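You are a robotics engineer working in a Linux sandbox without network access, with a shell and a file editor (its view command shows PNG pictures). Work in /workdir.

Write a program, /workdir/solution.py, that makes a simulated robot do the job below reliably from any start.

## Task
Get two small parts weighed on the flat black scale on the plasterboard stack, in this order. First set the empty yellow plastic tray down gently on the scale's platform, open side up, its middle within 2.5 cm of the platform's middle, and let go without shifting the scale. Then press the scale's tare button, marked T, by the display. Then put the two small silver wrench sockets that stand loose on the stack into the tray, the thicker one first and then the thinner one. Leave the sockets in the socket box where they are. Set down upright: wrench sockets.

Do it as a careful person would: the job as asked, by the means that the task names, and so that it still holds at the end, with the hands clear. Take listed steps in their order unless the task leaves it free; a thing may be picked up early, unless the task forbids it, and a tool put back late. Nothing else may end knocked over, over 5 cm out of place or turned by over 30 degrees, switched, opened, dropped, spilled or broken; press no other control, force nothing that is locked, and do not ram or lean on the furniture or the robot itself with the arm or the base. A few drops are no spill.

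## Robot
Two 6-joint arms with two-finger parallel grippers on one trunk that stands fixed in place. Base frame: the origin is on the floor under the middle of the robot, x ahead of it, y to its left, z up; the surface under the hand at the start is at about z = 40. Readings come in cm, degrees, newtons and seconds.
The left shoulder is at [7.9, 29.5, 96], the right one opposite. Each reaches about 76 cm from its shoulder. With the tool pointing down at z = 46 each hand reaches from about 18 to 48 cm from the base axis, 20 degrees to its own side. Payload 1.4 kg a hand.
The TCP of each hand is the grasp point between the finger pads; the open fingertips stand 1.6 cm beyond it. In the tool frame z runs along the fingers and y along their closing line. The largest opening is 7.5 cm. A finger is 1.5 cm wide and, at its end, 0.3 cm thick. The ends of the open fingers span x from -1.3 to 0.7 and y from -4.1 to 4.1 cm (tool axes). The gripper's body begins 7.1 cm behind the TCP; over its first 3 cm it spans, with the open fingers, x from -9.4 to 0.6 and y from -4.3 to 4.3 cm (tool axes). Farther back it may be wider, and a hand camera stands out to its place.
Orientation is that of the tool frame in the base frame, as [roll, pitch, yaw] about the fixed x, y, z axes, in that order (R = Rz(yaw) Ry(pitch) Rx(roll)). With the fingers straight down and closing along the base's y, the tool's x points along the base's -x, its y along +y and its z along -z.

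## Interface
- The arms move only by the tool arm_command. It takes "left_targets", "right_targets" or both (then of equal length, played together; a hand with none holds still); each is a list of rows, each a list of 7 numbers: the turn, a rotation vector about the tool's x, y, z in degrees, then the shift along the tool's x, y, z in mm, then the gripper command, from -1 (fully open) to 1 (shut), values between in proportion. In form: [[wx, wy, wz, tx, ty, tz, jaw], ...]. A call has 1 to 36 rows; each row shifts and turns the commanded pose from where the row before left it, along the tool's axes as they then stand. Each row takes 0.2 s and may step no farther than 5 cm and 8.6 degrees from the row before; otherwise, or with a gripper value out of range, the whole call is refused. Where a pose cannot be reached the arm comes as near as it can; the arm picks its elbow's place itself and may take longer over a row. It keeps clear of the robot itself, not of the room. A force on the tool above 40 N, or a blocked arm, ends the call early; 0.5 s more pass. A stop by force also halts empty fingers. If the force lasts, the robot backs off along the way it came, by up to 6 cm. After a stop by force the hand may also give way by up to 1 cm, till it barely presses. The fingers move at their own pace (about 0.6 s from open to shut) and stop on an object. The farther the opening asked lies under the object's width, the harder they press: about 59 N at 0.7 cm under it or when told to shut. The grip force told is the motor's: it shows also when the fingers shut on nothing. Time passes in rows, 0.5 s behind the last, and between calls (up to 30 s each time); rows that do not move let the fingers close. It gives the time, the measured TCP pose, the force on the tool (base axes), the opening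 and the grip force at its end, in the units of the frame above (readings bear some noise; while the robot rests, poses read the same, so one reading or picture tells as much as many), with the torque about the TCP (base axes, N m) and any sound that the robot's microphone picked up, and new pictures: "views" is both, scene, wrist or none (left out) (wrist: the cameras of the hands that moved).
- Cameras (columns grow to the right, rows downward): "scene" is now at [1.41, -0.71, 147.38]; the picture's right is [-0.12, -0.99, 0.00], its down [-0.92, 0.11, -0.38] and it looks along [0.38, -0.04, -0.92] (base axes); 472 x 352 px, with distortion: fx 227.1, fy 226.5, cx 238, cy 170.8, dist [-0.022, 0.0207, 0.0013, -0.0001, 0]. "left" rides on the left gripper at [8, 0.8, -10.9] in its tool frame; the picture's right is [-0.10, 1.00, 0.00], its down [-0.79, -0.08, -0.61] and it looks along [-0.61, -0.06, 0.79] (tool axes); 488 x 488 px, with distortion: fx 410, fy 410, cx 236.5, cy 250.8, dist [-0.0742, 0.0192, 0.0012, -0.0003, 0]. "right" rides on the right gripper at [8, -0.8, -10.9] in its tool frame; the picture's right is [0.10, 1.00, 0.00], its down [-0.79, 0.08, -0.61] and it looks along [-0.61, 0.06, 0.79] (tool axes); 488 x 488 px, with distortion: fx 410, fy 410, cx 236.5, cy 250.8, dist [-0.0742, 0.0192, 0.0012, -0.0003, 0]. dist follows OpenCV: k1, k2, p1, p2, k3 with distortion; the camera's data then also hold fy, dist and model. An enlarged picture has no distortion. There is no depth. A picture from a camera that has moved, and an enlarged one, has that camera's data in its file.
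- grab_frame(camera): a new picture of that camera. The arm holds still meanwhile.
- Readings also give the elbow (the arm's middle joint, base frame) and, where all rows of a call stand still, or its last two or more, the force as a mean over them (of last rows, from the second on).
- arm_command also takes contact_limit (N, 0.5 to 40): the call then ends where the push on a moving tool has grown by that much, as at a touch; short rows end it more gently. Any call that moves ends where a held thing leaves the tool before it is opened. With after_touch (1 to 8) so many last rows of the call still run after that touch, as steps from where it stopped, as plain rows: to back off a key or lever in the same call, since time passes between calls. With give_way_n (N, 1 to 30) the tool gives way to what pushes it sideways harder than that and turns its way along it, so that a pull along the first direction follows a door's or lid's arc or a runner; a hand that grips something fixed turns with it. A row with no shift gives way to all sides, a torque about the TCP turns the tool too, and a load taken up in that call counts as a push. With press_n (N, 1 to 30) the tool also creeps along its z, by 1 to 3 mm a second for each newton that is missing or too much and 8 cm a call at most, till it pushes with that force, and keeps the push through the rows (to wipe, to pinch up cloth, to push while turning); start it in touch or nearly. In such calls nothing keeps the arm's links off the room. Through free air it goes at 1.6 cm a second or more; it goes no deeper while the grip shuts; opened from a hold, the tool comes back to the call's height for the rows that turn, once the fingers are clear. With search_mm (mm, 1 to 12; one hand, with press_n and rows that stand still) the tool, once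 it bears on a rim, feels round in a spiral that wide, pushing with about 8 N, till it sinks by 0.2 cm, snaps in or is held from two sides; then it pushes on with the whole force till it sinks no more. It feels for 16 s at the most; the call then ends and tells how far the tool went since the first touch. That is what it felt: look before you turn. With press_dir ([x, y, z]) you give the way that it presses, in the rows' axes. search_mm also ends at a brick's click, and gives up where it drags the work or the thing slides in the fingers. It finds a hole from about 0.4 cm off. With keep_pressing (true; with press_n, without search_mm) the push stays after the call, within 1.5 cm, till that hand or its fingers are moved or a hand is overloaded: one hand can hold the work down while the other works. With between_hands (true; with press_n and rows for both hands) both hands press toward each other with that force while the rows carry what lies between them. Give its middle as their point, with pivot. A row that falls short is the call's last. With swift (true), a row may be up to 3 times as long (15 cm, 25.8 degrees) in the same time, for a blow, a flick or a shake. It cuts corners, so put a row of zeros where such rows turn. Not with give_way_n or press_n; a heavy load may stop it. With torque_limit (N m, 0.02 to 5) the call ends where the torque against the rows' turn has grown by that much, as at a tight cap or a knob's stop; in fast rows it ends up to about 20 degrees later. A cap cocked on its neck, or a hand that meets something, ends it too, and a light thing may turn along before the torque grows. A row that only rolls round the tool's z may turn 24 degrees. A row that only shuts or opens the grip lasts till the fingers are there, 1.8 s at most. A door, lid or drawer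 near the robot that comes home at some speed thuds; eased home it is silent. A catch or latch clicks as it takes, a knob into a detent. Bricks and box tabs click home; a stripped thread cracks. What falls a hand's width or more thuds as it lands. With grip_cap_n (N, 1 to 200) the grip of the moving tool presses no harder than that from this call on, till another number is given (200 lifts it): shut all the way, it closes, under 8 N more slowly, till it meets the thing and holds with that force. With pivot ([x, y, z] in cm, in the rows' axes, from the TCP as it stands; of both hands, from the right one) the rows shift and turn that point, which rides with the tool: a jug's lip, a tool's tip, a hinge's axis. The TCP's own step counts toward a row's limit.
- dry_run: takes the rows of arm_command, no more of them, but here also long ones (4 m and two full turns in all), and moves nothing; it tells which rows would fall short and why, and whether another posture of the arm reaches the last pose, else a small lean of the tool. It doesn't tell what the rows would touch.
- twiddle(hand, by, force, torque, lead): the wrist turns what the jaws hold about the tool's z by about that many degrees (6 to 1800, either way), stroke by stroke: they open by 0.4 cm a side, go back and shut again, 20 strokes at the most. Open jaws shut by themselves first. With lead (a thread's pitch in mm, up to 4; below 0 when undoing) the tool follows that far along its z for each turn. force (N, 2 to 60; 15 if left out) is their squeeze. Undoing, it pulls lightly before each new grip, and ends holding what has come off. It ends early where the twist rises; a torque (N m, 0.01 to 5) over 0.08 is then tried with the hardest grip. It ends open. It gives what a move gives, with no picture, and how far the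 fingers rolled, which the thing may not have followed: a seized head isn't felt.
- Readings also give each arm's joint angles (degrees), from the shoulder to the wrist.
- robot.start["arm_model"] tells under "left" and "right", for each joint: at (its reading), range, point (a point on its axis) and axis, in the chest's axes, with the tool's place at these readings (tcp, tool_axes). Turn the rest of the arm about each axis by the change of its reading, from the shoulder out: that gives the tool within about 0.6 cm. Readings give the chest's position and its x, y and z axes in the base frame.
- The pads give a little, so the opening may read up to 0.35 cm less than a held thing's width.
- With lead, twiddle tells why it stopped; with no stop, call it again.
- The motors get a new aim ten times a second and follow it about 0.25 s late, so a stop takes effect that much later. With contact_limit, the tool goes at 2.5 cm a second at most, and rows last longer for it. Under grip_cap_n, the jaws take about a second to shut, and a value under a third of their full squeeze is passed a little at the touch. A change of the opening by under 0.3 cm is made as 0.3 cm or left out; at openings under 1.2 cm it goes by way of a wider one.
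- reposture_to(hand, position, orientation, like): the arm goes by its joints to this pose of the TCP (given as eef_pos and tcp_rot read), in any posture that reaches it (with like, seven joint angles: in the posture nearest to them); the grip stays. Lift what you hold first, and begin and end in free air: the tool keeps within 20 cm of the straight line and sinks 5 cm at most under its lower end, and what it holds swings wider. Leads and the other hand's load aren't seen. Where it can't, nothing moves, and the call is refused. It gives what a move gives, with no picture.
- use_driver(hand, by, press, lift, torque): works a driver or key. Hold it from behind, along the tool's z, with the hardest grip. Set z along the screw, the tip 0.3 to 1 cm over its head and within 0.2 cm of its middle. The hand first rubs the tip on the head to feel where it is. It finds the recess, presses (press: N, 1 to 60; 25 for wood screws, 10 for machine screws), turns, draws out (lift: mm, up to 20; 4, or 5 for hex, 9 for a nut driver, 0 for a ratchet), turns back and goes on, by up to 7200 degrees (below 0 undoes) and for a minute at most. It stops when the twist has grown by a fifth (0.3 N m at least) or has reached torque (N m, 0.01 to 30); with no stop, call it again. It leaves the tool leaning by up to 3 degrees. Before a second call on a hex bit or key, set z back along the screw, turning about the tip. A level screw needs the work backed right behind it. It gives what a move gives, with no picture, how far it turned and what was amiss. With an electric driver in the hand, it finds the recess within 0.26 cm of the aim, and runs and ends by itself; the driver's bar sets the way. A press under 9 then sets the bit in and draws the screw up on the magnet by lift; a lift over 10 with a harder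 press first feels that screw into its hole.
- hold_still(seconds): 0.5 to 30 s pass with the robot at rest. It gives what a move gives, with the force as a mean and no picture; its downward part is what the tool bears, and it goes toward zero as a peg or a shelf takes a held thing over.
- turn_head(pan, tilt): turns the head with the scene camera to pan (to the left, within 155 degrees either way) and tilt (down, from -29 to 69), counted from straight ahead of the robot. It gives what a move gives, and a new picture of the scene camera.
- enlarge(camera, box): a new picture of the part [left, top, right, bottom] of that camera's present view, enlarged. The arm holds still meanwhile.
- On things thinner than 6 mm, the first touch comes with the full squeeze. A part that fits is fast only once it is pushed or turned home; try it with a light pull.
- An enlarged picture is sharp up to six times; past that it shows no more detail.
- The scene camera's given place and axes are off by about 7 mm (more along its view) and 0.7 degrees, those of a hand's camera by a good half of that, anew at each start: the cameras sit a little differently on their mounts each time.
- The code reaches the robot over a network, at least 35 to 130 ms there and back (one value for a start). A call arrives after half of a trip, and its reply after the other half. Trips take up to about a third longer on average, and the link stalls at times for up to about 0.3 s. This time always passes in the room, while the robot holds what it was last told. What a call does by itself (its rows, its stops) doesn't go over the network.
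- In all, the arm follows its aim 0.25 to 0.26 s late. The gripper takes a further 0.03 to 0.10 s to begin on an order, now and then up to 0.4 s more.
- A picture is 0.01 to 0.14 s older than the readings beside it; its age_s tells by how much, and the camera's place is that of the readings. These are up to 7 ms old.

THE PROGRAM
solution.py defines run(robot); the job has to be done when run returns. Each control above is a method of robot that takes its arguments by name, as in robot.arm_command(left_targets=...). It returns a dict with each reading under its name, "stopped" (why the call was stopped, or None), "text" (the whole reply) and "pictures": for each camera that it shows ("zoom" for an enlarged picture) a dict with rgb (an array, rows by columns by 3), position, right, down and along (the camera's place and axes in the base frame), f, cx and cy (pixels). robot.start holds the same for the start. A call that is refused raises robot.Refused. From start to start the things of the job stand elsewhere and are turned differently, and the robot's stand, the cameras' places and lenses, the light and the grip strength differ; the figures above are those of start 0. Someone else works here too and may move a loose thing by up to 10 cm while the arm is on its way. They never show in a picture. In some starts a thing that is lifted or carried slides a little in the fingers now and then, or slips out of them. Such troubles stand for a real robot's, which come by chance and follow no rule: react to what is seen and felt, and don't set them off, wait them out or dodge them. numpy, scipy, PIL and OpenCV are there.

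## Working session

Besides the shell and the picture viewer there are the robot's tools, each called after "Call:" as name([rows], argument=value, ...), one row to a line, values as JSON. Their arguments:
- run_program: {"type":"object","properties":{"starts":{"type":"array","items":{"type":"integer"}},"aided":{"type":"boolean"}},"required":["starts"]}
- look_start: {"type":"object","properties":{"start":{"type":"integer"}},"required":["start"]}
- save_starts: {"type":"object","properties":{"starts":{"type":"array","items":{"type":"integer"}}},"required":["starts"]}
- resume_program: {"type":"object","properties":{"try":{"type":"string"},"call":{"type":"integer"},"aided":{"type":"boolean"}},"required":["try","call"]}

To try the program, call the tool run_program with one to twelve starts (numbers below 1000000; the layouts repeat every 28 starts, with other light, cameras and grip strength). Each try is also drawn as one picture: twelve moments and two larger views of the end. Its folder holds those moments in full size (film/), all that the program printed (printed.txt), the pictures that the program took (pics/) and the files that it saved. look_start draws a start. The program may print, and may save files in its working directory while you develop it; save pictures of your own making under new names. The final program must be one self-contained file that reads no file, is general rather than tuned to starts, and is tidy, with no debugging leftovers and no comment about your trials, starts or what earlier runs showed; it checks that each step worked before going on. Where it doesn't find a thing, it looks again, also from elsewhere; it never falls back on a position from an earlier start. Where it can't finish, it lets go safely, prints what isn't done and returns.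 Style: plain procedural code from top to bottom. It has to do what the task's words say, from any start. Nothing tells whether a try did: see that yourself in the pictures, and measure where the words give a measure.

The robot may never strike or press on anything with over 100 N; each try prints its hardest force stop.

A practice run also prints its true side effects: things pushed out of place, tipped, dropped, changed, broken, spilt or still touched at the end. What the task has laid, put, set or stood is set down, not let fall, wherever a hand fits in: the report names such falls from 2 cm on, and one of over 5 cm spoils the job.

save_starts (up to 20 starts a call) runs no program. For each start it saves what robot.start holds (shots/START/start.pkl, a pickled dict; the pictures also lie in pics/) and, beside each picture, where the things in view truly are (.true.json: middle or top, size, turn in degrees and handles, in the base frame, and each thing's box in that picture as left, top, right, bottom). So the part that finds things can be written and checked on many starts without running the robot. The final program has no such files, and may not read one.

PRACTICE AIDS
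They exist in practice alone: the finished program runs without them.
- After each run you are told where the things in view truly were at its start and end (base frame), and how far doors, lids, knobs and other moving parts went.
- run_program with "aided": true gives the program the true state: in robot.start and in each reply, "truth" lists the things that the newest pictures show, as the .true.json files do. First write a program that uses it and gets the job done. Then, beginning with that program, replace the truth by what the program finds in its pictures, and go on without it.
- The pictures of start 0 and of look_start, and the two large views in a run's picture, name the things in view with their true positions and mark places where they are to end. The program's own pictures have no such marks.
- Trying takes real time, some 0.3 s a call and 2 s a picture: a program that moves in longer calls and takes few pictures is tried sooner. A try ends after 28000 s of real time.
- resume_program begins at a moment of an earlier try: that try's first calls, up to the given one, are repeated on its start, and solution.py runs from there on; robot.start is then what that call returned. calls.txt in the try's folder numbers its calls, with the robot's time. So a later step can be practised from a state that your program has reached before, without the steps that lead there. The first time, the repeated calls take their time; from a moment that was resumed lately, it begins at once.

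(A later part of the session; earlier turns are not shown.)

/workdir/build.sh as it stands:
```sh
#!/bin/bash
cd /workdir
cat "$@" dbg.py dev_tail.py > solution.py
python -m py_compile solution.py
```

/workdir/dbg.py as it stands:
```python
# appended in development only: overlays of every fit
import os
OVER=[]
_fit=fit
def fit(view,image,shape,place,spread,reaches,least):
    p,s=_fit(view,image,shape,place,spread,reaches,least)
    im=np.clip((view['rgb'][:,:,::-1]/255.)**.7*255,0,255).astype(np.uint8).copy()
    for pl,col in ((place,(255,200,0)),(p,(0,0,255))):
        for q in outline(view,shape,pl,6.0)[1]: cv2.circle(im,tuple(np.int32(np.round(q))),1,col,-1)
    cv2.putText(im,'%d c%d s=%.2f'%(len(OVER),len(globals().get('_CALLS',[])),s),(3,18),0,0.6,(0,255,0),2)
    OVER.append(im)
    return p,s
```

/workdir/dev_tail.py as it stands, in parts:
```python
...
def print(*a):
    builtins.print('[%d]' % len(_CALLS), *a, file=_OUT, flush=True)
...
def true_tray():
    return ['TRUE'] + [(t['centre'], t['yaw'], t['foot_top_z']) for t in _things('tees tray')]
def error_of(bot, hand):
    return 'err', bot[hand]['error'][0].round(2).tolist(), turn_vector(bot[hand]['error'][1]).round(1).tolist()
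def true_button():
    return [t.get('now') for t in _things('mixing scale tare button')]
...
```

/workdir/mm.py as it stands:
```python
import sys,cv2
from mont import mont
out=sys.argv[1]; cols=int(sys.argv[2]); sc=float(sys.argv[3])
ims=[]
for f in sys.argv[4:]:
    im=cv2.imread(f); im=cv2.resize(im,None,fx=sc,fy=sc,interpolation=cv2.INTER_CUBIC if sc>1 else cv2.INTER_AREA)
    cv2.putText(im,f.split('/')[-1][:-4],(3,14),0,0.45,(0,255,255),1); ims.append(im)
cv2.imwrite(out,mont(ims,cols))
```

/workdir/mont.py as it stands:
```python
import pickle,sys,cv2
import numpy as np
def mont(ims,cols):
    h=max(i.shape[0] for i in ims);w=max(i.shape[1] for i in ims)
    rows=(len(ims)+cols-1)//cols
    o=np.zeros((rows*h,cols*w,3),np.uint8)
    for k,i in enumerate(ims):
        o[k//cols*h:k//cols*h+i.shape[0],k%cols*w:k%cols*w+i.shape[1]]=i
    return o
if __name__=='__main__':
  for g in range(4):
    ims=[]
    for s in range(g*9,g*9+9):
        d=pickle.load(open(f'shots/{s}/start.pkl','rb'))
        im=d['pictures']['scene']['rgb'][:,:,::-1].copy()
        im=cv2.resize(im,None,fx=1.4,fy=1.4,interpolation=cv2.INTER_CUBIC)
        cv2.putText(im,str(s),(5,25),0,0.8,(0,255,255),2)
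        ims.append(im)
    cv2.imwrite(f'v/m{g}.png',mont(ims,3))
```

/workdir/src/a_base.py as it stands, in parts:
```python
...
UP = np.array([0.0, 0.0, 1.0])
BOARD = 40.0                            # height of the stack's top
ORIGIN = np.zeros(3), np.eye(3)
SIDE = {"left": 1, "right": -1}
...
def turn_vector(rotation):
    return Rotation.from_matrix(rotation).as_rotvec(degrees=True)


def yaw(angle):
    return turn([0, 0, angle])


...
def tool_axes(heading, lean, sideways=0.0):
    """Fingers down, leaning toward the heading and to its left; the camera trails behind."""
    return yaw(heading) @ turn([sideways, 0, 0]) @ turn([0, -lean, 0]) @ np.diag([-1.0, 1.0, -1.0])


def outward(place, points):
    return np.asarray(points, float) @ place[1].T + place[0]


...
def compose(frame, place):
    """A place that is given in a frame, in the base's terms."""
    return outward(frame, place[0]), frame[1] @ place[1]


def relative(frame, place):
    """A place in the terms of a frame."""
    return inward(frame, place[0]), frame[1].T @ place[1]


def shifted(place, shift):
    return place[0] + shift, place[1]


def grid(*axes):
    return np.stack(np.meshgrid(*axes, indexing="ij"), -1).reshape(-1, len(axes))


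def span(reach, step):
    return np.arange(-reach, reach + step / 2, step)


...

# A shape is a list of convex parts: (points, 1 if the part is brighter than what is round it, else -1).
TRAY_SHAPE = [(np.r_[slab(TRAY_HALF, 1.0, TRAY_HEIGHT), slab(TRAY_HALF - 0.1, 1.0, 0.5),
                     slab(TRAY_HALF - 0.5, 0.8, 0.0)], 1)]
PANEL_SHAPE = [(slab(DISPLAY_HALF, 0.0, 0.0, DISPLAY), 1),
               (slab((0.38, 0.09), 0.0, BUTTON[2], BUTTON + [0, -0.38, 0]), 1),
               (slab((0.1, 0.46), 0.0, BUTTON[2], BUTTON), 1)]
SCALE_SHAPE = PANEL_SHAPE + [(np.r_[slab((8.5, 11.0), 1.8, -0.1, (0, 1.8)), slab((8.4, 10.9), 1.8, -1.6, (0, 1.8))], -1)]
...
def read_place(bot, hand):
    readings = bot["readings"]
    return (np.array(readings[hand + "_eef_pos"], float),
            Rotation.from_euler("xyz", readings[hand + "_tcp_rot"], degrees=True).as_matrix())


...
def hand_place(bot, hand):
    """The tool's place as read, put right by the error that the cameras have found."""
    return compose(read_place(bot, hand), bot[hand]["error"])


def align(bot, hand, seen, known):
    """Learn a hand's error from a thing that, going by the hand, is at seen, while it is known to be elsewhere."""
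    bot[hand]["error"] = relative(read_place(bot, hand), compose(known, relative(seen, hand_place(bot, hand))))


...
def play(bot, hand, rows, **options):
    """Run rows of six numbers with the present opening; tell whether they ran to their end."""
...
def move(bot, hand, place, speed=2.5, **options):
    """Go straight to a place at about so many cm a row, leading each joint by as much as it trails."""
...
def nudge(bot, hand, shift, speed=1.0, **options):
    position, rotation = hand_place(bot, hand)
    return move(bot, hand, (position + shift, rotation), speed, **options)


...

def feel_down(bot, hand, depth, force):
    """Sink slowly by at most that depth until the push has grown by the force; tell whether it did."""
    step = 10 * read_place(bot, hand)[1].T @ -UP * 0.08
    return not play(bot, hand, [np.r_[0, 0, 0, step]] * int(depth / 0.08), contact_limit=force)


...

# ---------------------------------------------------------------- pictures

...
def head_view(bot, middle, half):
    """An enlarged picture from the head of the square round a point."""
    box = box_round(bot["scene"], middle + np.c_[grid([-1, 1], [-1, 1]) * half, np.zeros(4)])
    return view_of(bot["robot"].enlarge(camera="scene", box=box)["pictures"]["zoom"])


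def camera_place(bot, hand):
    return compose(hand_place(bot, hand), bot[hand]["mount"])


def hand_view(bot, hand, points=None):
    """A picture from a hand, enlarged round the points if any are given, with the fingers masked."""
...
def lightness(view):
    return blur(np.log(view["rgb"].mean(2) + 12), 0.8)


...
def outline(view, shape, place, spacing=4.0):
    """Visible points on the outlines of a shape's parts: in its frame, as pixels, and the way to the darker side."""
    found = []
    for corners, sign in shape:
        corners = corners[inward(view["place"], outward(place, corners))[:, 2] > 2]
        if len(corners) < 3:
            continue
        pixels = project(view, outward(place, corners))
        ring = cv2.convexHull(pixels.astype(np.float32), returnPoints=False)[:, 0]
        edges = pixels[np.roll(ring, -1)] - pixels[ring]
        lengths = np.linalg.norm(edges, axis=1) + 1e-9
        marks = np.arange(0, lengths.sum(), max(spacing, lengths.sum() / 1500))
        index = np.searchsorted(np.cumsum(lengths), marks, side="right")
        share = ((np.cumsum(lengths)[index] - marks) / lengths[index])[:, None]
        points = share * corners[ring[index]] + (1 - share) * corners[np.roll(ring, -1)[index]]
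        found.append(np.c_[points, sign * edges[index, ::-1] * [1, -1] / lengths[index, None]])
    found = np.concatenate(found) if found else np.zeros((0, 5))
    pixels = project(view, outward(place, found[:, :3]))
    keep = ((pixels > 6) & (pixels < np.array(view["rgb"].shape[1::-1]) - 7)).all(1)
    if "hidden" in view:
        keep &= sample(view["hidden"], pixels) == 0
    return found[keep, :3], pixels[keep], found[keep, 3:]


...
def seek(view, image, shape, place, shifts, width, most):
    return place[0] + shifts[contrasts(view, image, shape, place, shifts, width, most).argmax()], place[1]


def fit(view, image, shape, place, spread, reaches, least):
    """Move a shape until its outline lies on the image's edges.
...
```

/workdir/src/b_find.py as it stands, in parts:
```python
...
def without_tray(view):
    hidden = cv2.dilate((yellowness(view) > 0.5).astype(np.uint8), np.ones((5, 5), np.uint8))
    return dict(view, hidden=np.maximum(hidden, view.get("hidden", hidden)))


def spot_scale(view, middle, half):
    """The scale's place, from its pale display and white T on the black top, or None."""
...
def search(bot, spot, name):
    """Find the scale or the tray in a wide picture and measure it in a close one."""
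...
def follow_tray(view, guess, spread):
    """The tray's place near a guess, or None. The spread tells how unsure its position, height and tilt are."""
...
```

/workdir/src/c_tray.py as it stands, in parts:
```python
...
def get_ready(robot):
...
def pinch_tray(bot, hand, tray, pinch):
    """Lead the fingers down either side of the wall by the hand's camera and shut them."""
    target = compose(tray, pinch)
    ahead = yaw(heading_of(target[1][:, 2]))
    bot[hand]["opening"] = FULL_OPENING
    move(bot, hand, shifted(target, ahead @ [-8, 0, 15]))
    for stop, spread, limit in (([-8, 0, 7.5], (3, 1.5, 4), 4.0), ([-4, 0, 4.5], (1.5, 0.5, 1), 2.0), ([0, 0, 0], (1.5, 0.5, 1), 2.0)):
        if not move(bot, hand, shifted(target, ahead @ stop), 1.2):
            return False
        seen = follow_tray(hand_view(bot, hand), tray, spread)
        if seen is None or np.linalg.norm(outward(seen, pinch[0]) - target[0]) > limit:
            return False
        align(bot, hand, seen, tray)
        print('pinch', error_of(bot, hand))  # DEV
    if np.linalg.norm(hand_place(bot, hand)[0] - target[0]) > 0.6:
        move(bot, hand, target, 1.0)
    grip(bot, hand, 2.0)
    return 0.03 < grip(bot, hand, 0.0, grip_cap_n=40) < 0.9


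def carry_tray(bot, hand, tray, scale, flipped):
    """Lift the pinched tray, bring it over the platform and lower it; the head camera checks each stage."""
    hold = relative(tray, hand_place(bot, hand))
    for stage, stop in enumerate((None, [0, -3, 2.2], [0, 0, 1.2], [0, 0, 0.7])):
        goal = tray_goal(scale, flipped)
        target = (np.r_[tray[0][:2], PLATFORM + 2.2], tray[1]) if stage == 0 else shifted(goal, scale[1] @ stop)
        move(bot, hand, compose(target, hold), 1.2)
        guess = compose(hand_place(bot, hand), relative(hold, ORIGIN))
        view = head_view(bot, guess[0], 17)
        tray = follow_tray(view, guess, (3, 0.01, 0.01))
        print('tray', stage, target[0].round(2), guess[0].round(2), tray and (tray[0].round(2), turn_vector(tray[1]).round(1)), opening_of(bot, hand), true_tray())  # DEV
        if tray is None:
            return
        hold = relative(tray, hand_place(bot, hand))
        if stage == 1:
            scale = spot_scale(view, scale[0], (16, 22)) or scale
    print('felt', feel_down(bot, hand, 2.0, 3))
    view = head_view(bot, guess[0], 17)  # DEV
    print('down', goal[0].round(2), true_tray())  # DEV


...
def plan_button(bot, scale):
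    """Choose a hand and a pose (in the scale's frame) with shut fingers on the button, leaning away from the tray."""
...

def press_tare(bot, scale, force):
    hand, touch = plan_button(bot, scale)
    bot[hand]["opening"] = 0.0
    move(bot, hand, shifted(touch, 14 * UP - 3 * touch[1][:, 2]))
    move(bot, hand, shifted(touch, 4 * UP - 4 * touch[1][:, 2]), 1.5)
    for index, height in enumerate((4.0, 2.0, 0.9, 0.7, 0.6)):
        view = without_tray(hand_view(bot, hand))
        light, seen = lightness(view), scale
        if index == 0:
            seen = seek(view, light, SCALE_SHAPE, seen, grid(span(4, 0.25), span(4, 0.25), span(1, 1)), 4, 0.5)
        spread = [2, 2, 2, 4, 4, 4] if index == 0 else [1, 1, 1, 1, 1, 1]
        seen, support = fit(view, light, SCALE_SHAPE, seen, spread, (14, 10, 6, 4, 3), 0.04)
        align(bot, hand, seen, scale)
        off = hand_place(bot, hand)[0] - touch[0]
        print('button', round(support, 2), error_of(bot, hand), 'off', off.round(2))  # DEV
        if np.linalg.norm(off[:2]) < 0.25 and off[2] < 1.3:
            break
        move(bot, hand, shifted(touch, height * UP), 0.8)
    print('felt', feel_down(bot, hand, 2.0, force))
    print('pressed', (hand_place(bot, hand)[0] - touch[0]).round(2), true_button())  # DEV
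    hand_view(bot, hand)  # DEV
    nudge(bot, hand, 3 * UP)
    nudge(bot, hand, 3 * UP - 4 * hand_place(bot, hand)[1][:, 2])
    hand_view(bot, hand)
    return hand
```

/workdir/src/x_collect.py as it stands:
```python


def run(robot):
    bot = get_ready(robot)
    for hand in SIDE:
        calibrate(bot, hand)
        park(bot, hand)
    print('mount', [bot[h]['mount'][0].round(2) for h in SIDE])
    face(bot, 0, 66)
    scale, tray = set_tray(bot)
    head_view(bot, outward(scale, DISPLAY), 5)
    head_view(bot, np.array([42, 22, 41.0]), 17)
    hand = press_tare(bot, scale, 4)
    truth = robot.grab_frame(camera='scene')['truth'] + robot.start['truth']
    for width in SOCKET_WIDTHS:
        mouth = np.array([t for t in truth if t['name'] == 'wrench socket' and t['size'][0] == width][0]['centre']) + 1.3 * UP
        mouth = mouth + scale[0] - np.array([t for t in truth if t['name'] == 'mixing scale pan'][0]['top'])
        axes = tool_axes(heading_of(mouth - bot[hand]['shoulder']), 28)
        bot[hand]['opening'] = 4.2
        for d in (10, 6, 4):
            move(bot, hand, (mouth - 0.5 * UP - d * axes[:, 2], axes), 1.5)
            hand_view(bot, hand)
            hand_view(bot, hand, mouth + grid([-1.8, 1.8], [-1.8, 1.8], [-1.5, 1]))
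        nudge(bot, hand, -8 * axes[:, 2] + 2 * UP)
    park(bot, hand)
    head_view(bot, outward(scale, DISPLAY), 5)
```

```bash
cd /workdir && cat > show.sh <<'E'
#!/bin/bash
# join the miss lines to their calls
awk '/^        miss/{sub(/^ +/,""); printf " %s", $0; next} {printf "\n%s", $0}' $1/out.txt | sed 's/  */ /g; s/array//g' | cut -c1-${2:-220}
E
chmod +x show.sh; ./show.sh $(ls -d runs/*_start0 | tail -1)
```

```text
 .1 2.2 l 8 [23.79, 22.12, 61.98] F [1.4, 1.4, 2.3] w 7.5 0.1 miss [-0.21 0.12 -0.02] [-0. -0. 0.3]
 .3 4.9 l 9 [29.8, 44.89, 72.01] F [-3.6, -2.1, 2.2] w 7.5 0.3 miss [-0.2 -0.11 0.01] [-0.1 0.5 -0.4]
 .4 6.7 r 6 [23.85, -22.08, 61.91] F [-0.4, 2.2, 3.0] w 7.5 0.0 miss [-0.15 -0.08 -0.09] [0.1 0. 0.2]
 .6 9.2 r 9 [30.04, -44.93, 71.95] F [-0.2, 1.4, 2.0] w 7.5 0.0 miss [ 0.04 0.07 -0.05] [-0. -0.1 -0.3]
[6] mount [([ 8.21, 1.42, -10.92]), ([ 7.75, -0.39, -10.28])]
[11] spare 2.0 right 0 0.0 26
[11] plan [ 51.49 -28.71 40. ] [48.77 3.17 41.8 ] ['TRUE', ([51.5, -28.3, 42.2], -178.0, [40.0, 44.5])]
 .12 13.2 r 9 [43.76, -38.86, 58.51] F [-1.9, -1.0, 3.5] w 7.5 0.0 miss [-0.08 -0.03 0.01] [-0.1 0.4 0.1]
 .13 15.2 r 7 [44.18, -38.97, 51.09] F [-2.2, 1.3, 5.1] w 7.5 0.1 miss [ 0.34 -0.14 0.09] [ 0.2 -0.5 -0. ]
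[14] pinch ('err', [-0.37, -0.34, -0.78], [0.2, -2.1, 4.8])
 .15 16.8 r 5 [48.03, -38.51, 47.15] F [-4.8, 0.7, 6.2] w 7.5 0.1 miss [ 0.24 -0.13 0.02] [ 0.1 -0.5 -0. ]
[16] pinch ('err', [-0.29, -0.37, -0.78], [-0.1, -2.1, 4.7])
 .17 18.5 r 5 [51.97, -38.23, 42.77] F [-6.3, 0.9, 6.3] w 7.5 0.0 miss [ 0.12 -0.02 0.11] [-0.2 -0.2 0.1]
[18] pinch ('err', [-0.61, -0.43, -0.39], [-0.7, -2.1, 5.2])
 .19 19.9 r 2 [52.06, -38.2, 42.77] F [-2.8, 0.1, 4.8] w 1.98 0.1 
 .20 22.0 r 2 {'grip_cap_n': 40} [52.02, -38.15, 42.73] F [-2.7, 0.2, 3.7] w 0.27 36.0 
[20] pinched True 0.27
 .21 23.4 r 4 [51.56, -38.18, 46.3] F [6.2, -0.2, -9.7] w 0.27 36.0 miss [-0.45 -0.03 -0.43] [ 0.4 0.9 -0.1]
[22] tray 0 [ 51.49 -28.71 44. ] [ 51. -28.76 43.5 ] (([ 50.7 , -28.63, 43.5 ]), ([-0.5, 0.9, 2.2])) 0.27 ['TRUE', ([50.8, -28.4, 45.5], -178.0, [43.0, 48.0])]
 .23 28.6 r 23 [49.21, -11.2, 46.56] F [-2.4, -2.5, 1.8] w 0.27 35.7 miss [-0.19 -0.37 -0.17] [ 0.9 0.4 -1. ]
[24] tray 1 [48.62 -1.24 44. ] [48.34 -1.69 43.62] (([48.13, -1.35, 43.62]), ([-1.2, 0.3, 3.3])) 0.27 ['TRUE', ([48.6, -1.3, 45.9], -178.0, [43.4, 48.4])]
 .25 29.9 r 3 [49.51, -8.46, 45.59] F [-6.6, -4.6, 5.9] w 0.27 36.3 miss [-0.23 -0.31 -0.13] [ 0.7 0.1 -0.2]
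[26] tray 2 [48.82 1.79 43. ] [48.61 1.43 42.74] (([48.52, 1.54, 42.74]), ([-0.8, 0.1, 1.6])) 0.27 ['TRUE', ([49.1, 1.4, 45.0], -179.0, [42.6, 47.4])]
 .27 31.0 r 2 [49.91, -8.46, 45.21] F [-5.6, -3.3, 4.6] w 0.27 36.0 miss [-0.05 -0.22 -0.01] [ 0.6 0. -0.1]
[28] tray 3 [48.82 1.79 42.5 ] [48.81 1.54 42.39] (([48.65, 1.72, 42.39]), ([-0.6, 0. , 2.3])) 0.27 ['TRUE', ([49.2, 1.6, 44.6], -178.0, [42.3, 47.0])]
 .29 32.1 r 25 {'contact_limit': 3} [49.83, -8.59, 45.14] F [1.0, -0.3, -0.8] w 0.27 36.2 stopped in row 3 (right hand): the force on the tool changed by as much as was asked; the commanded pose now lies on the row's lin
[29] felt True
[30] down [48.82 1.79 41.8 ] ['TRUE', ([49.2, 1.4, 44.4], -179.0, [42.0, 46.9])]
 .31 33.2 r 2 [49.82, -8.59, 45.14] F [1.2, 0.9, -0.3] w 0.72 0.1 
 .32 34.4 r 2 [49.81, -8.57, 45.14] F [0.9, 0.7, -2.5] w 3.02 0.0 
 .33 36.5 r 8 [48.41, -8.76, 52.15] F [6.5, 2.9, -8.2] w 3.02 0.1 miss [-0.03 -0.17 -0.03] [-0.2 0. -0.2]
 .34 37.7 r 3 [47.24, -8.8, 56.35] F [4.2, 1.5, -5.3] w 3.02 0.0 miss [-0.15 -0.02 -0.03] [-0.3 -0.1 0. ]
 .35 41.3 r 15 [29.16, -44.36, 71.5] F [-0.8, 1.5, -1.6] w 3.02 0.1 miss [-0.19 0.27 -0.13] [-0.3 -0.6 0.3]
[36] on scale [-0.44 -1.79 0. ] [49.08 3.19 41.8 ] True ['TRUE', ([49.2, 1.4, 44.0], -179.0, [41.8, 46.3])]
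[38] button plan 2.0 15 left
 .39 44.9 l 14 [43.0, 14.65, 60.68] F [-3.6, 1.2, 3.9] w 0.0 41.9 miss [0.4 0.16 0.05] [-0.3 -0.5 0.1]
 .40 46.9 l 7 [42.65, 14.81, 51.68] F [-0.7, 0.2, 3.4] w 0.0 41.9 miss [0.31 0.11 0.11] [-0.2 -0.5 -0.1]
[41] button 0.84 ('err', [-0.28, 0.68, -2.45], [-0.7, 4.3, 1.1]) off [-1.18 2.12 10.1 ]
 .42 49.4 l 9 [44.26, 12.71, 45.6] F [-1.0, 1.2, 2.9] w 0.0 42.1 miss [ 0.25 0.04 -0.03] [-0.2 -0.3 0.2]
[43] button 0.52 ('err', [-0.62, 0.92, -0.11], [-0.7, 4.1, 0.5]) off [ 1.35 -0.17 1.87]
 .44 50.4 l 2 [42.42, 13.02, 45.35] F [1.8, -1.0, -5.8] w 0.0 41.8 miss [-0.48 0.14 -0.38] [-0.1 0.5 -0.1]
[45] button 0.7 ('err', [-0.71, 1.03, 0.22], [-1.0, 4.2, 1.1]) off [-0.29 0.19 1.32]
 .46 51.5 l 2 [43.6, 12.63, 45.34] F [-4.8, 2.0, 6.0] w 0.0 42.0 miss [ 0.89 -0.2 0.41] [ 0.4 -0.9 0. ]
[47] button 0.54 ('err', [-0.62, 0.76, 0.01], [-1.5, 4.1, 0.9]) off [ 0.75 -0.43 1.54]
 .48 52.6 l 2 [43.09, 12.91, 44.59] F [-1.8, 0.7, 0.6] w 0.0 41.9 miss [ 0.24 -0.15 0.08] [ 0.2 -0.2 -0.1]
[49] button 0.56 ('err', [-0.6, 0.77, -0.0], [-1.8, 4.0, 1.2]) off [ 0.21 -0.15 0.78]
 .50 53.6 l 2 [43.18, 12.97, 44.44] F [-0.7, -0.9, 4.1] w 0.0 42.3 miss [ 0.3 -0.08 0.03] [ 0.2 -0.8 0.1]
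 .51 54.8 l 25 {'contact_limit': 4} [43.14, 12.96, 44.41] F [-0.3, -0.9, -1.2] w 0.0 42.2 stopped in row 3 (left hand): the force on the tool changed by as much as was asked; the commanded pose now lies on the row's line
[51] felt True
[51] pressed [ 0.26 -0.09 0.6 ] [-0.0]
 .53 56.1 l 3 [43.04, 13.01, 47.29] F [3.0, -1.4, -6.1] w 0.0 42.5 miss [-0.1 0.05 -0.12] [0. 0.1 0.1]
 .54 58.0 l 7 [41.8, 13.94, 53.92] F [1.7, -1.7, -3.9] w 0.0 42.1 miss [-0.13 0.09 -0.12] [-0.1 0.3 0. ]
 .57 60.2 l 7 [39.3, 21.63, 50.77] F [0.6, -0.1, 2.2] w 4.2 0.0 miss [-0.14 0.04 0.13] [-0.1 0. -0.2]
 .60 61.5 l 3 [41.24, 21.18, 47.18] F [-0.9, 0.1, 5.3] w 4.2 0.0 miss [-0.03 0. 0.07] [ 0.2 -0.2 0.1]
 .63 62.6 l 2 [42.11, 20.94, 45.33] F [-1.5, -0.9, 2.8] w 4.2 0.1 miss [-0.07 -0.03 -0.01] [0.1 0.1 0.2]
 .66 65.3 l 10 [38.43, 21.75, 54.4] F [1.0, 0.2, -3.4] w 4.2 0.0 miss [-0.01 -0.02 0. ] [0.1 0.4 0.1]
 .67 67.5 l 8 [27.82, 24.85, 50.49] F [1.1, -1.1, 1.3] w 4.2 0.0 miss [-0.11 0.09 -0.15] [-0.3 -0.2 -0.1]
 .70 68.8 l 3 [29.81, 24.46, 47.04] F [-0.2, -1.5, 1.0] w 4.2 0.1 miss [ 0.04 0.07 -0.07] [-0.1 -0.2 0.1]
 .73 70.0 l 2 [30.61, 24.11, 45.25] F [1.3, -0.7, 3.2] w 4.2 0.1 miss [-0.08 -0.1 -0.1 ] [0.3 0. 0.1]
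 .76 72.3 l 10 [27.44, 24.67, 52.85] F [0.1, 0.9, -4.5] w 4.2 0.1 ["left hand out of reach, approached as far as the arm can: row 8 (row 8: the arm would meet the robot's body; short by 0.7 cm and 0.0 degrees)"] miss [ 0
 .77 73.1 l 2 [27.43, 24.66, 52.84] F [-0.5, 0.8, -2.7] w 4.2 0.0 ["left hand out of reach, approached as far as the arm can: row 1 (row 1: the arm would meet the robot's body; short by 2.0 cm and 0.0 degrees)"] miss [ 0
 .78 73.8 l 10 [27.39, 24.72, 52.89] F [-1.0, 0.7, -2.6] w 4.2 0.0 ["left hand out of reach, approached as far as the arm can: row 1 (row 1: the arm would meet the robot's body; short by 0.6 cm and 1.0 degrees)"] miss [ 
```

```bash
cd /workdir && ls runs/009_start0/over_* | wc -l; python mm.py v/a.png 3 0.9 $(ls runs/009_start0/over_* | tail -6); grep -a "stopped in row" runs/009_start0/out.txt | cut -c100-600
```

```text
23
 in row 3 (right hand): the force on the tool changed by as much as was asked; the commanded pose now lies on the row's line, as far along as the tool got ["stopped in row 3 (right hand): the force on the tool changed by as much as was asked; the commanded pose now lies on the row's line, as far along as the tool got"]
 in row 3 (left hand): the force on the tool changed by as much as was asked; the commanded pose now lies on the row's line, as far along as the tool got ["stopped in row 3 (left hand): the force on the tool changed by as much as was asked; the commanded pose now lies on the row's line, as far along as the tool got"]
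```

View /workdir/v/a.png

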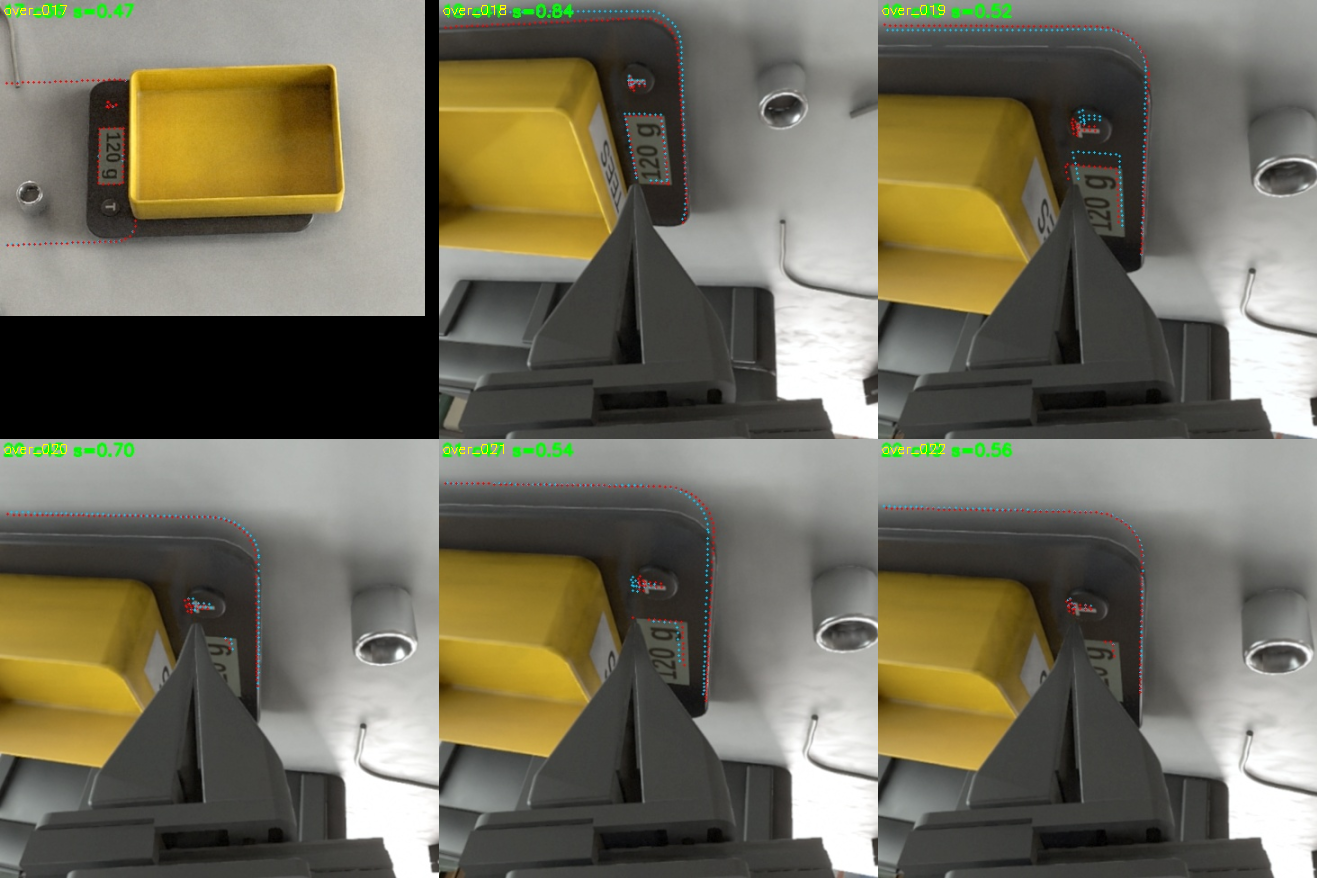

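```bash
cd /workdir && cat > lib.py <<'E'
import pickle, glob, sys, os
exec(open('/workdir/src/a_base.py').read()); exec(open('/workdir/src/b_find.py').read())
exec(open('/workdir/dbg.py').read())
from mont import mont
np.set_printoptions(suppress=True, linewidth=200, precision=2)
def views(run):
    V = pickle.load(open(run + '/views.pkl', 'rb'))
    for v in V: v['rgb'] = v['rgb'].astype(np.float32)
    return V
def things(v, name):
    return [t for t in v['truth'] or [] if t['name'] == name]
def bgr(v, g=0.7):
    return np.clip((v['rgb'][:, :, ::-1] / 255.) ** g * 255, 0, 255).astype(np.uint8).copy()
E
python - <<'E'
s=open('/workdir/src/a_base.py').read()
s=s.replace('''# A shape is a list of convex parts: (points, 1 if the part is brighter than what is round it, else -1).
''','''# A shape is a list of convex parts: (points, 1 if the part is brighter than what is round it, else -1).
# Outlines more than 0.5 below a shape's origin are left out: shadows and reflections blur them.
''')
s=s.replace("    keep = ((pixels > 6) & (pixels < np.array(view[\"rgb\"].shape[1::-1]) - 7)).all(1)\n","    keep = ((pixels > 6) & (pixels < np.array(view[\"rgb\"].shape[1::-1]) - 7)).all(1) & (found[:, 2] > -0.5)\n")
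open('/workdir/src/a_base.py','w').write(s)
E
cat > t_panel.py <<'E'
from lib import *
V=views(sys.argv[1])
heads=[v for v in V if v['cam']=='scene']
for v in heads:
    if v['half']>20 or v['half']<10: continue
    pan=things(v,'mixing scale pan'); tr=[t for t in things(v,'tees tray') if 'centre' in t]
    sc=spot_scale(v,v['middle'],(16,22))
    if sc and pan: print(v['call'],'scale err',sc[0]-pan[0]['top'],turn_vector(sc[1]))
    if tr and tr[0]['tilt']<1:
        t=follow_tray(v,(np.r_[tr[0]['centre'][:2],tr[0]['foot_top_z'][0]],yaw(2)),(3,.01,.01))
        if t: print(v['call'],'   tray err',t[0][:2]-tr[0]['centre'][:2],turn_vector(t[1]),tr[0]['yaw'])
v=[v for v in heads if v['half']==17 and abs(v['middle'][1]-3)<1][-1]
scale=spot_scale(v,v['middle'],(16,22)); tray=follow_tray(v,(scale[0]+[0,-1.5,0],scale[1]),(3,.01,.01))
OVER.clear(); ims=[]
for v in V:
    if v['cam']!='left' or v['call']<v0 if (v0:=30) and v['cam']=='left' else True: continue
    if v['points'] is not None or v['opening']>1: continue
    read=compose(v['tool'],relative(v['error'],ORIGIN)); mount=relative(v['tool'],v['place'])
    tool=read; w=dict(v,place=compose(tool,mount))
    seen=follow_tray(w,tray,(3,1.5,4))
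    tool=compose(tray,relative(seen,tool)); e1=relative(read,tool); ims.append(OVER[-1])
    w=without_tray(dict(v,place=compose(tool,mount)))
    light=lightness(w)
    s=seek(w,light,SCALE_SHAPE,scale,grid(span(1.2,.15),span(1.2,.15),span(.9,.3)),3,.5)
    s,sup=fit(w,light,SCALE_SHAPE,s,[1,1,1,.3,.3,.5],(8,6,4,3),.04); ims.append(OVER[-1])
    tool=compose(scale,relative(s,tool)); e2=relative(read,tool)
    print(v['call'],'tray',e1[0],turn_vector(e1[1]),'panel %.2f'%sup,e2[0],turn_vector(e2[1]))
cv2.imwrite('v/a.png',cv2.resize(mont(ims[:8],4),None,fx=.8,fy=.8,interpolation=cv2.INTER_AREA))
E
python t_panel.py runs/009_start0
```

```text
Traceback (most recent call last):
  File "/workdir/t_panel.py", line 5, in <module>
    if v['half']>20 or v['half']<10: continue
       ^^^^^^^^^^^^
ValueError: The truth value of an array with more than one element is ambiguous. Use a.any() or a.all()
```

View /workdir/v/a.png

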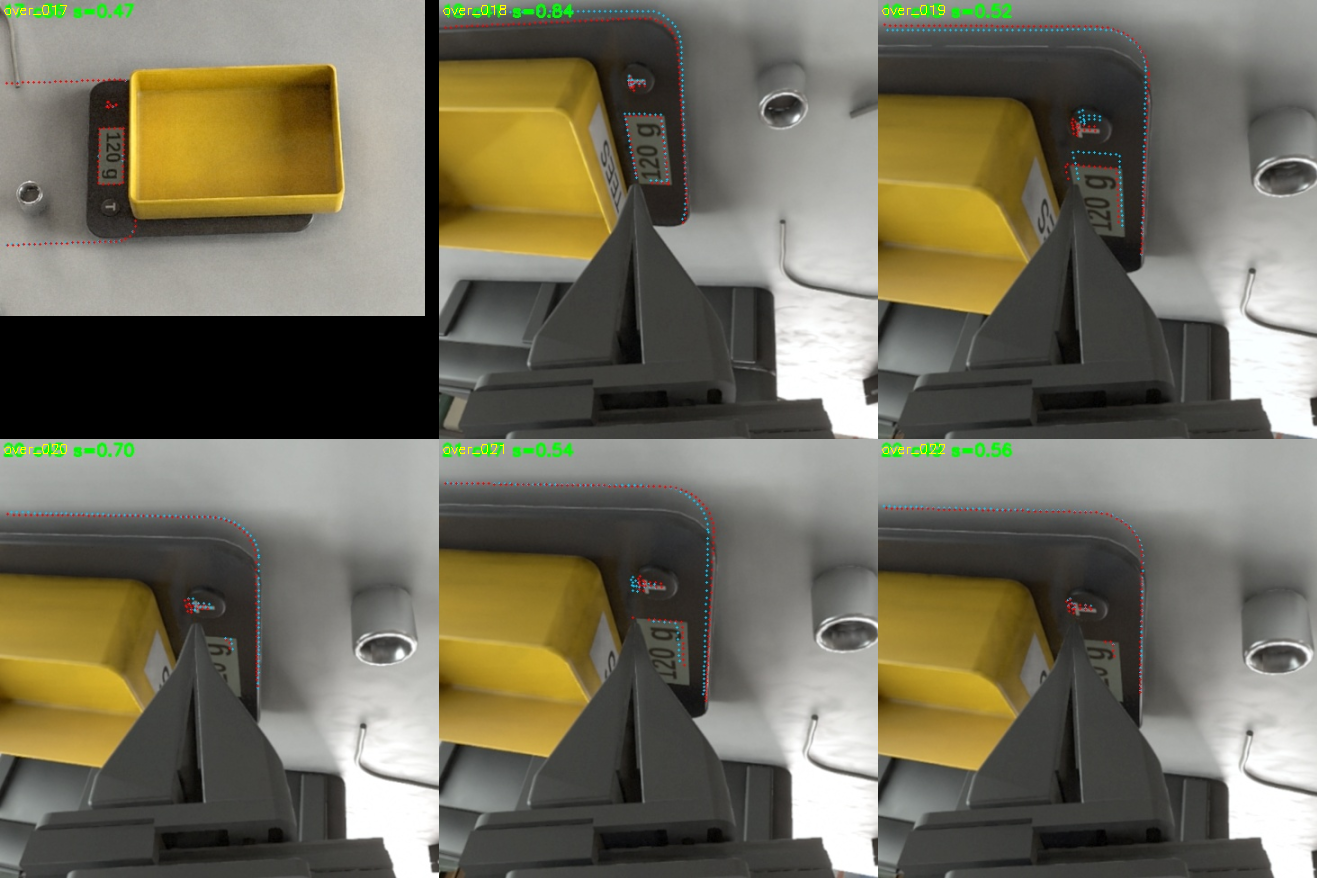

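```bash
cd /workdir && sed -i "s/^heads=.*/heads=[v for v in V if v['cam']=='scene' and np.ndim(v['half'])==0]/" t_panel.py && python t_panel.py runs/009_start0
```

```text
9 scale err [-0.27 -0.04 -0.  ] [-0.    0.    2.02]
11    tray err [-0.01 -0.4 ] [-0.   -0.    1.98] -178.0
24 scale err [-0.38 -0.05 -0.  ] [-0.   -0.    1.68]
26 scale err [-0.38 -0.03 -0.  ] [-0.    0.    1.74]
28 scale err [-0.39 -0.07 -0.  ] [-0.   -0.    1.64]
30 scale err [-0.4  -0.05 -0.  ] [-0.    0.    1.62]
36 scale err [-0.35 -0.04 -0.  ] [-0.    0.    1.77]
36    tray err [-0.49 -0.02] [-0.   -0.    2.86] -179.0
38 scale err [-0.35 -0.05 -0.  ] [-0.    0.    1.69]
38    tray err [-0.58  0.2 ] [ 0.   -0.    2.06] -179.0
41 tray [ 0.18  0.14 -0.28] [-1.01  0.55  1.28] panel 0.96 [ 0.    0.43 -0.22] [-0.95  0.55  1.51]
43 tray [ 0.12  0.36 -0.28] [-1.76  1.01  1.05] panel 0.83 [ 0.29  0.73 -0.98] [-1.64  1.14  1.43]
45 tray [ 0.21  0.38 -0.31] [-1.63  1.22  1.1 ] panel 0.77 [ 0.37  0.76 -0.92] [-1.6   1.24  1.16]
47 tray [ 0.23  0.27 -0.35] [-1.66  1.32  1.06] panel 0.82 [ 0.4   0.63 -1.04] [-1.53  1.44  1.43]
49 tray [ 0.29  0.22 -0.37] [-1.76  1.08  1.02] panel 1.00 [ 0.08  0.55 -0.31] [-1.72  1.1   1.13]
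52 tray [ 0.33  0.17 -0.26] [-1.79  0.72  0.98] panel 0.83 [ 0.31  0.56 -0.63] [-1.77  0.74  1.03]
55 tray [ 0.27  0.2  -0.21] [-1.11  0.62  1.28] panel 0.99 [ 0.23  0.51 -0.61] [-1.06  0.6   1.43]
```

View /workdir/v/a.png

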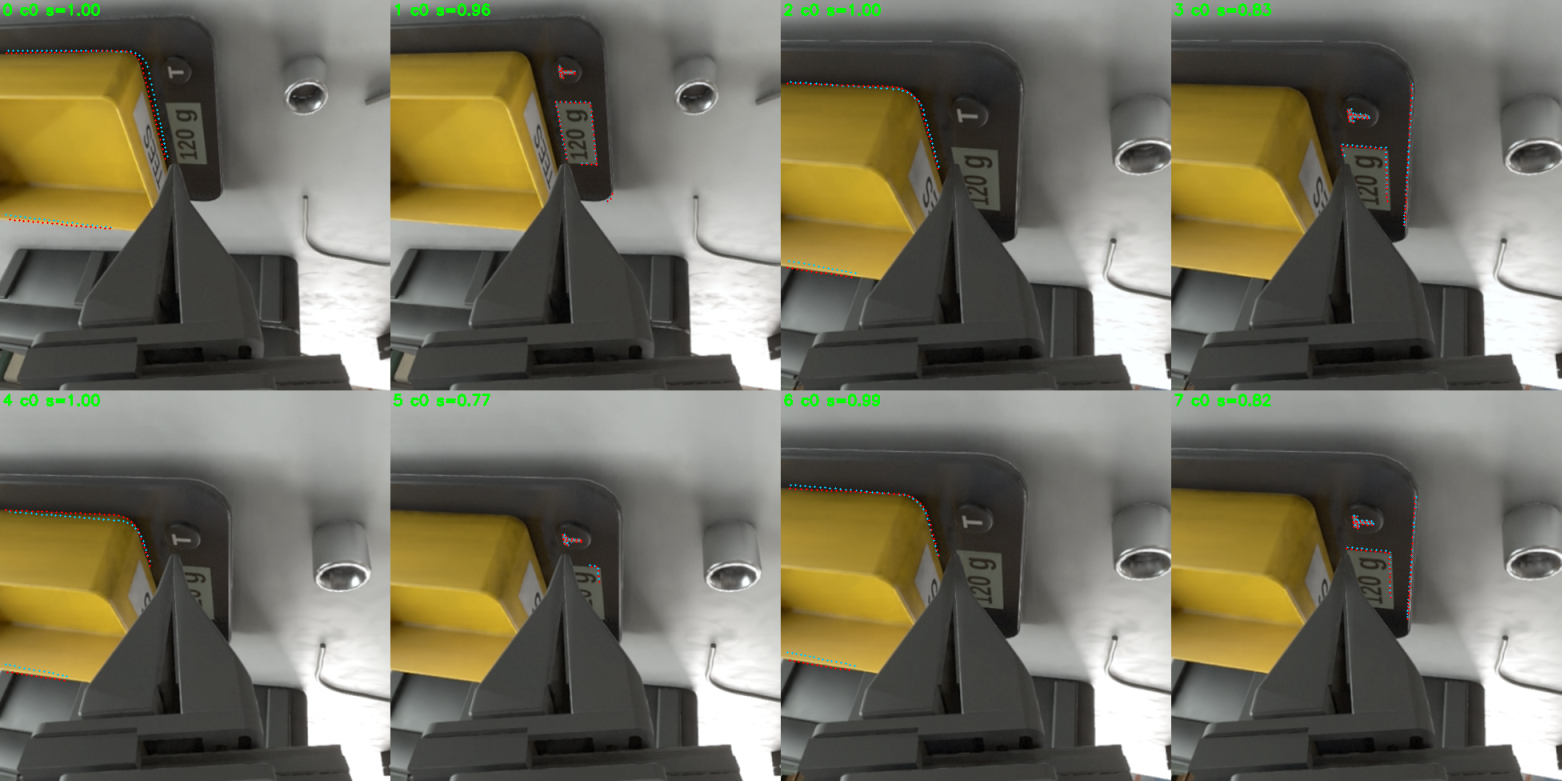

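```bash
cd /workdir && cat > src/x_body.py <<'E'


def run(robot):
    import re
    bot = get_ready(robot)
    hand = 'left'
    move(bot, hand, (np.array([38, 25, 58.]), tool_axes(0, 15)))
    here = read_place(bot, hand)
    for heading in (0, -25):
      for y in (15, 25, 36):
        for z in (42, 49, 56):
            line = []
            for lean in (0, 10, 20, 28, 36):
                p = (np.array([40, y, z], float), tool_axes(heading, lean))
                st = relative(here, p)
                rows = [list(np.r_[turn_vector(st[1]), 10 * st[0], -1])] + [list(np.r_[0, 0, 0, p[1].T @ [-10, 0, 0], -1])] * 28
                t = robot.dry_run(left_targets=[[float(a) for a in r] for r in rows])['text']
                m = re.search(r'[Rr]ows? (\d+)[^\n]*?(body|joint \d)', t)
                line.append('%d:%s' % (lean, (41 - int(m.group(1)), m.group(2)) if m else '-'))
            print(heading, y, z, *line)
    print(t)
E
./build.sh src/a_base.py src/b_find.py src/c_tray.py src/x_body.py
```

```text
(no output)
```

Call:
run_program(starts=[0], aided=true)

```text
start 0: the program ran to its end; ended at 8 s after 91 calls; force stops 0; side effects: none; picture: runs/010_start0/film.png
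truly, at the start (base frame, cm): tees tray middle [51.5, -28.3, 42.2], turned -178.0 degrees; mixing scale pan top [49.0, 3.2, 41.8], turned -178.0 degrees; mixing scale tare button middle [43.3, 13.4, 41.9], slid to -0.0 (shut 0.0, open 0.2); wrench socket middle [44.6, 21.2, 41.3], turned -104.0 degrees; tees tray top [51.5, -28.3, 40.3], turned -178.0 degrees; wrench socket middle [33.1, 24.5, 41.3], turned 109.0 degrees; mixing scale middle [49.0, 5.0, 40.9], turned -178.0 degrees; grey wire offcut middle [52.9, 37.7, 40.7]; twin and earth drum middle [44.2, 49.0, 45.5], turned -150.0 degrees
truly, at the end (base frame, cm): tees tray middle [51.5, -28.3, 42.2], turned -178.0 degrees; mixing scale pan top [49.0, 3.2, 41.8], turned -178.0 degrees; mixing scale tare button middle [43.3, 13.4, 41.9], slid to -0.0 (shut 0.0, open 0.2); wrench socket middle [44.6, 21.2, 41.3], turned -104.0 degrees; tees tray top [51.5, -28.3, 40.3], turned -178.0 degrees; wrench socket middle [33.1, 24.5, 41.3], turned 109.0 degrees; grey wire offcut middle [52.9, 37.7, 40.7]; twin and earth drum middle [44.2, 49.0, 45.5], turned -150.0 degrees; mixing scale middle [49.0, 5.0, 40.9], turned -178.0 degrees
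truly, parts that move: mixing scale tare button slides from 0 (shut) to 2 (open) mm: -0 at the start, -0 to -0 on the way, -0 at the end
```

```bash
cd /workdir && ./show.sh $(ls -d runs/*_start0 | tail -1) 700
```

```text
 .1 2.0 l 7 [37.9, 25.02, 58.03] F [0.9, -0.6, 3.5] w 7.5 0.1 miss [-0.1 0.02 0.03] [ 0.1 0.2 -0.4]
[6] 0 15 42 0:(12, 'body') 10:(15, 'body') 20:(18, 'body') 28:(21, 'body') 36:(24, 'body')
[11] 0 15 49 0:(13, 'body') 10:(16, 'body') 20:(19, 'body') 28:(22, 'body') 36:(23, 'body')
[16] 0 15 56 0:(16, 'body') 10:(20, 'body') 20:(24, 'body') 28:(27, 'body') 36:(29, 'body')
[21] 0 25 42 0:- 10:- 20:(15, 'joint 2') 28:(19, 'joint 2') 36:(24, 'joint 2')
[26] 0 25 49 0:- 10:(13, 'body') 20:(17, 'body') 28:(19, 'joint 4') 36:(26, 'joint 4')
[31] 0 25 56 0:(16, 'body') 10:(20, 'body') 20:(24, 'body') 28:(28, 'body') 36:(30, 'body')
[36] 0 36 42 0:- 10:- 20:(13, 'joint 2') 28:(18, 'joint 2') 36:(23, 'joint 2')
[41] 0 36 49 0:- 10:(15, 'body') 20:(19, 'body') 28:(21, 'body') 36:(25, 'joint 4')
[46] 0 36 56 0:(16, 'body') 10:(20, 'body') 20:(24, 'body') 28:(27, 'body') 36:(30, 'body')
[51] -25 15 42 0:(14, 'body') 10:(16, 'body') 20:(18, 'body') 28:(20, 'body') 36:(22, 'body')
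[56] -25 15 49 0:(13, 'body') 10:(17, 'body') 20:(19, 'body') 28:(21, 'body') 36:(21, 'body')
[61] -25 15 56 0:(17, 'body') 10:(20, 'body') 20:(24, 'body') 28:(27, 'body') 36:(29, 'body')
[66] -25 25 42 0:- 10:- 20:(16, 'joint 2') 28:(20, 'joint 2') 36:(25, 'joint 2')
[71] -25 25 49 0:- 10:(14, 'body') 20:(16, 'body') 28:(21, 'joint 4') 36:(26, 'joint 4')
[76] -25 25 56 0:(17, 'body') 10:(20, 'body') 20:(24, 'body') 28:(27, 'body') 36:(30, 'body')
[81] -25 36 42 0:- 10:- 20:- 28:- 36:-
[86] -25 36 49 0:- 10:(15, 'body') 20:(19, 'body') 28:(21, 'body') 36:(22, 'body')
[91] -25 36 56 0:(16, 'body') 10:(20, 'body') 20:(23, 'body') 28:(26, 'body') 36:(28, 'body')
[91] left hand would fall short: row 13, 14, 15, 16, 17, 18, 19, 20, 21, 22, 23, 24, 25, 26, 27, 28, 29 (row 13: the arm would meet the robot's body; short by 1.0 cm and 0.0 degrees; no clear posture reaches the last pose from here; it does with the tool turned by [-22.0, 10.0, -17.0] degrees about the base axes)
```

```bash
cd /workdir && python - <<'E'
s=open('src/a_base.py').read()
a=s.index('def feel_down'); b=s.index('# ---------------------------------------------------------------- pictures')
s=s[:a]+'''def press_down(bot, hand, force, rows=5):
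    """Let the hand creep straight down until it bears on something with about that force."""
    direction = read_place(bot, hand)[1].T @ -UP
    play(bot, hand, np.zeros((rows, 6)), press_n=force, press_dir=[float(value) for value in direction])


def overhead(place):
    """A waypoint above a place that is clear of the things on the stack and of the robot's shoulder."""
    position = place[0] - 5 * place[1][:, 2]
    return np.array([max(position[0], 34), position[1], max(place[0][2], BOARD + 17)]), place[1]


def park(bot, hand):
    """Rise clear of everything and wait at the side, out of the head camera's way."""
    if hand_place(bot, hand)[0][2] < BOARD + 16:
        move(bot, hand, overhead(hand_place(bot, hand)), 2.0)
    move(bot, hand, (np.array([30, 45 * SIDE[hand], BOARD + 32]), tool_axes(0, 0)), 3.0)


'''+s[b:]
open('src/a_base.py','w').write(s)
s=open('src/c_tray.py').read()
s=s.replace("    print('felt', feel_down(bot, hand, 2.0, 3))\n","    press_down(bot, hand, 1)\n")
a=s.index('def press_tare')
s=s[:a]+'''def align_on_tray(bot, hand, view, tray, first):
    """Learn the hand's error from a picture of the tray; tell whether the tray stands where it should."""
    seen = follow_tray(view, tray, (3, 1.5, 4) if first else (1.5, 0.5, 1))
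    if seen is None:
        return False
    before = bot[hand]["error"]
    align(bot, hand, seen, tray)
    print('on tray', error_of(bot, hand))  # DEV
    if np.linalg.norm(bot[hand]["error"][0] - before[0]) > (3.5 if first else 1.5):
        bot[hand]["error"] = before
        return False
    view["place"] = camera_place(bot, hand)
    return True


def press_tare(bot, scale, tray, force):
    """Lead the shut fingers to the button by the hand's camera, press it and rise again."""
    hand, touch = plan_button(bot, scale)
    bot[hand]["opening"] = 0.0
    move(bot, hand, overhead(touch))
    for height in (7.0, 3.0, 1.0, 0.7, 0.5):
        move(bot, hand, shifted(touch, height * UP - max(height - 3, 0) / 2 * touch[1][:, 2]), 1.0)
        view = hand_view(bot, hand)
        if not align_on_tray(bot, hand, view, tray, height > 5):
            break
        view, light = without_tray(view), lightness(view)
        seen = seek(view, light, PANEL_SHAPE, scale, grid(span(1.2, 0.1), span(1.2, 0.1), [0]), 3, 0.5)
        seen, support = fit(view, light, PANEL_SHAPE, seen, [1, 1, 0.05, 0.01, 0.01, 0.01], (6, 4, 3), 0.04)
        if support > 0.5:
            align(bot, hand, seen, scale)
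        off = hand_place(bot, hand)[0] - touch[0]
        print('button', round(support, 2), error_of(bot, hand), 'off', off.round(2))  # DEV
        if off[2] < 1.5 and np.linalg.norm(off[:2]) < (0.3 if height > 0.5 else 0.55):
            press_down(bot, hand, force)
            print('pressed', (hand_place(bot, hand)[0] - touch[0]).round(2), true_button())  # DEV
            hand_view(bot, hand)  # DEV
            break
    nudge(bot, hand, 3 * UP)
    park(bot, hand)
    return hand
'''
s=s.replace('''    for stop, spread, limit in (([-8, 0, 7.5], (3, 1.5, 4), 4.0), ([-4, 0, 4.5], (1.5, 0.5, 1), 2.0), ([0, 0, 0], (1.5, 0.5, 1), 2.0)):
        if not move(bot, hand, shifted(target, ahead @ stop), 1.2):
            return False
        seen = follow_tray(hand_view(bot, hand), tray, spread)
        if seen is None or np.linalg.norm(outward(seen, pinch[0]) - target[0]) > limit:
            return False
        align(bot, hand, seen, tray)
        print('pinch', error_of(bot, hand))  # DEV
''','''    for back, height in ((8, 7.5), (4, 4.5), (0, 0)):
        if not (move(bot, hand, shifted(target, ahead @ [-back, 0, height]), 1.2)
                and align_on_tray(bot, hand, hand_view(bot, hand), tray, back == 8)):
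            return False
''')
open('src/c_tray.py','w').write(s)
s=open('src/x_collect.py').read()
s=s.replace("hand = press_tare(bot, scale, 4)","hand = press_tare(bot, scale, tray, 3)")
s=s.replace("        for d in (10, 6, 4):","        move(bot, hand, overhead((mouth, axes)))\n        for d in (7, 4.5, 3.3):")
s=s.replace("        nudge(bot, hand, -8 * axes[:, 2] + 2 * UP)\n","        nudge(bot, hand, 3 * UP)\n        move(bot, hand, overhead((mouth, axes)))\n")
s=s.replace("    head_view(bot, np.array([42, 22, 41.0]), 17)\n","""    head_view(bot, np.array([42, 22, 41.0]), 17)
    for t in robot.start['truth']:
        if t['name'] == 'wrench socket': head_view(bot, np.array(t['centre']) + [3, -2, 0], 8)
""")
open('src/x_collect.py','w').write(s)
E
./build.sh src/a_base.py src/b_find.py src/c_tray.py src/x_collect.py
```

```text
(no output)
```

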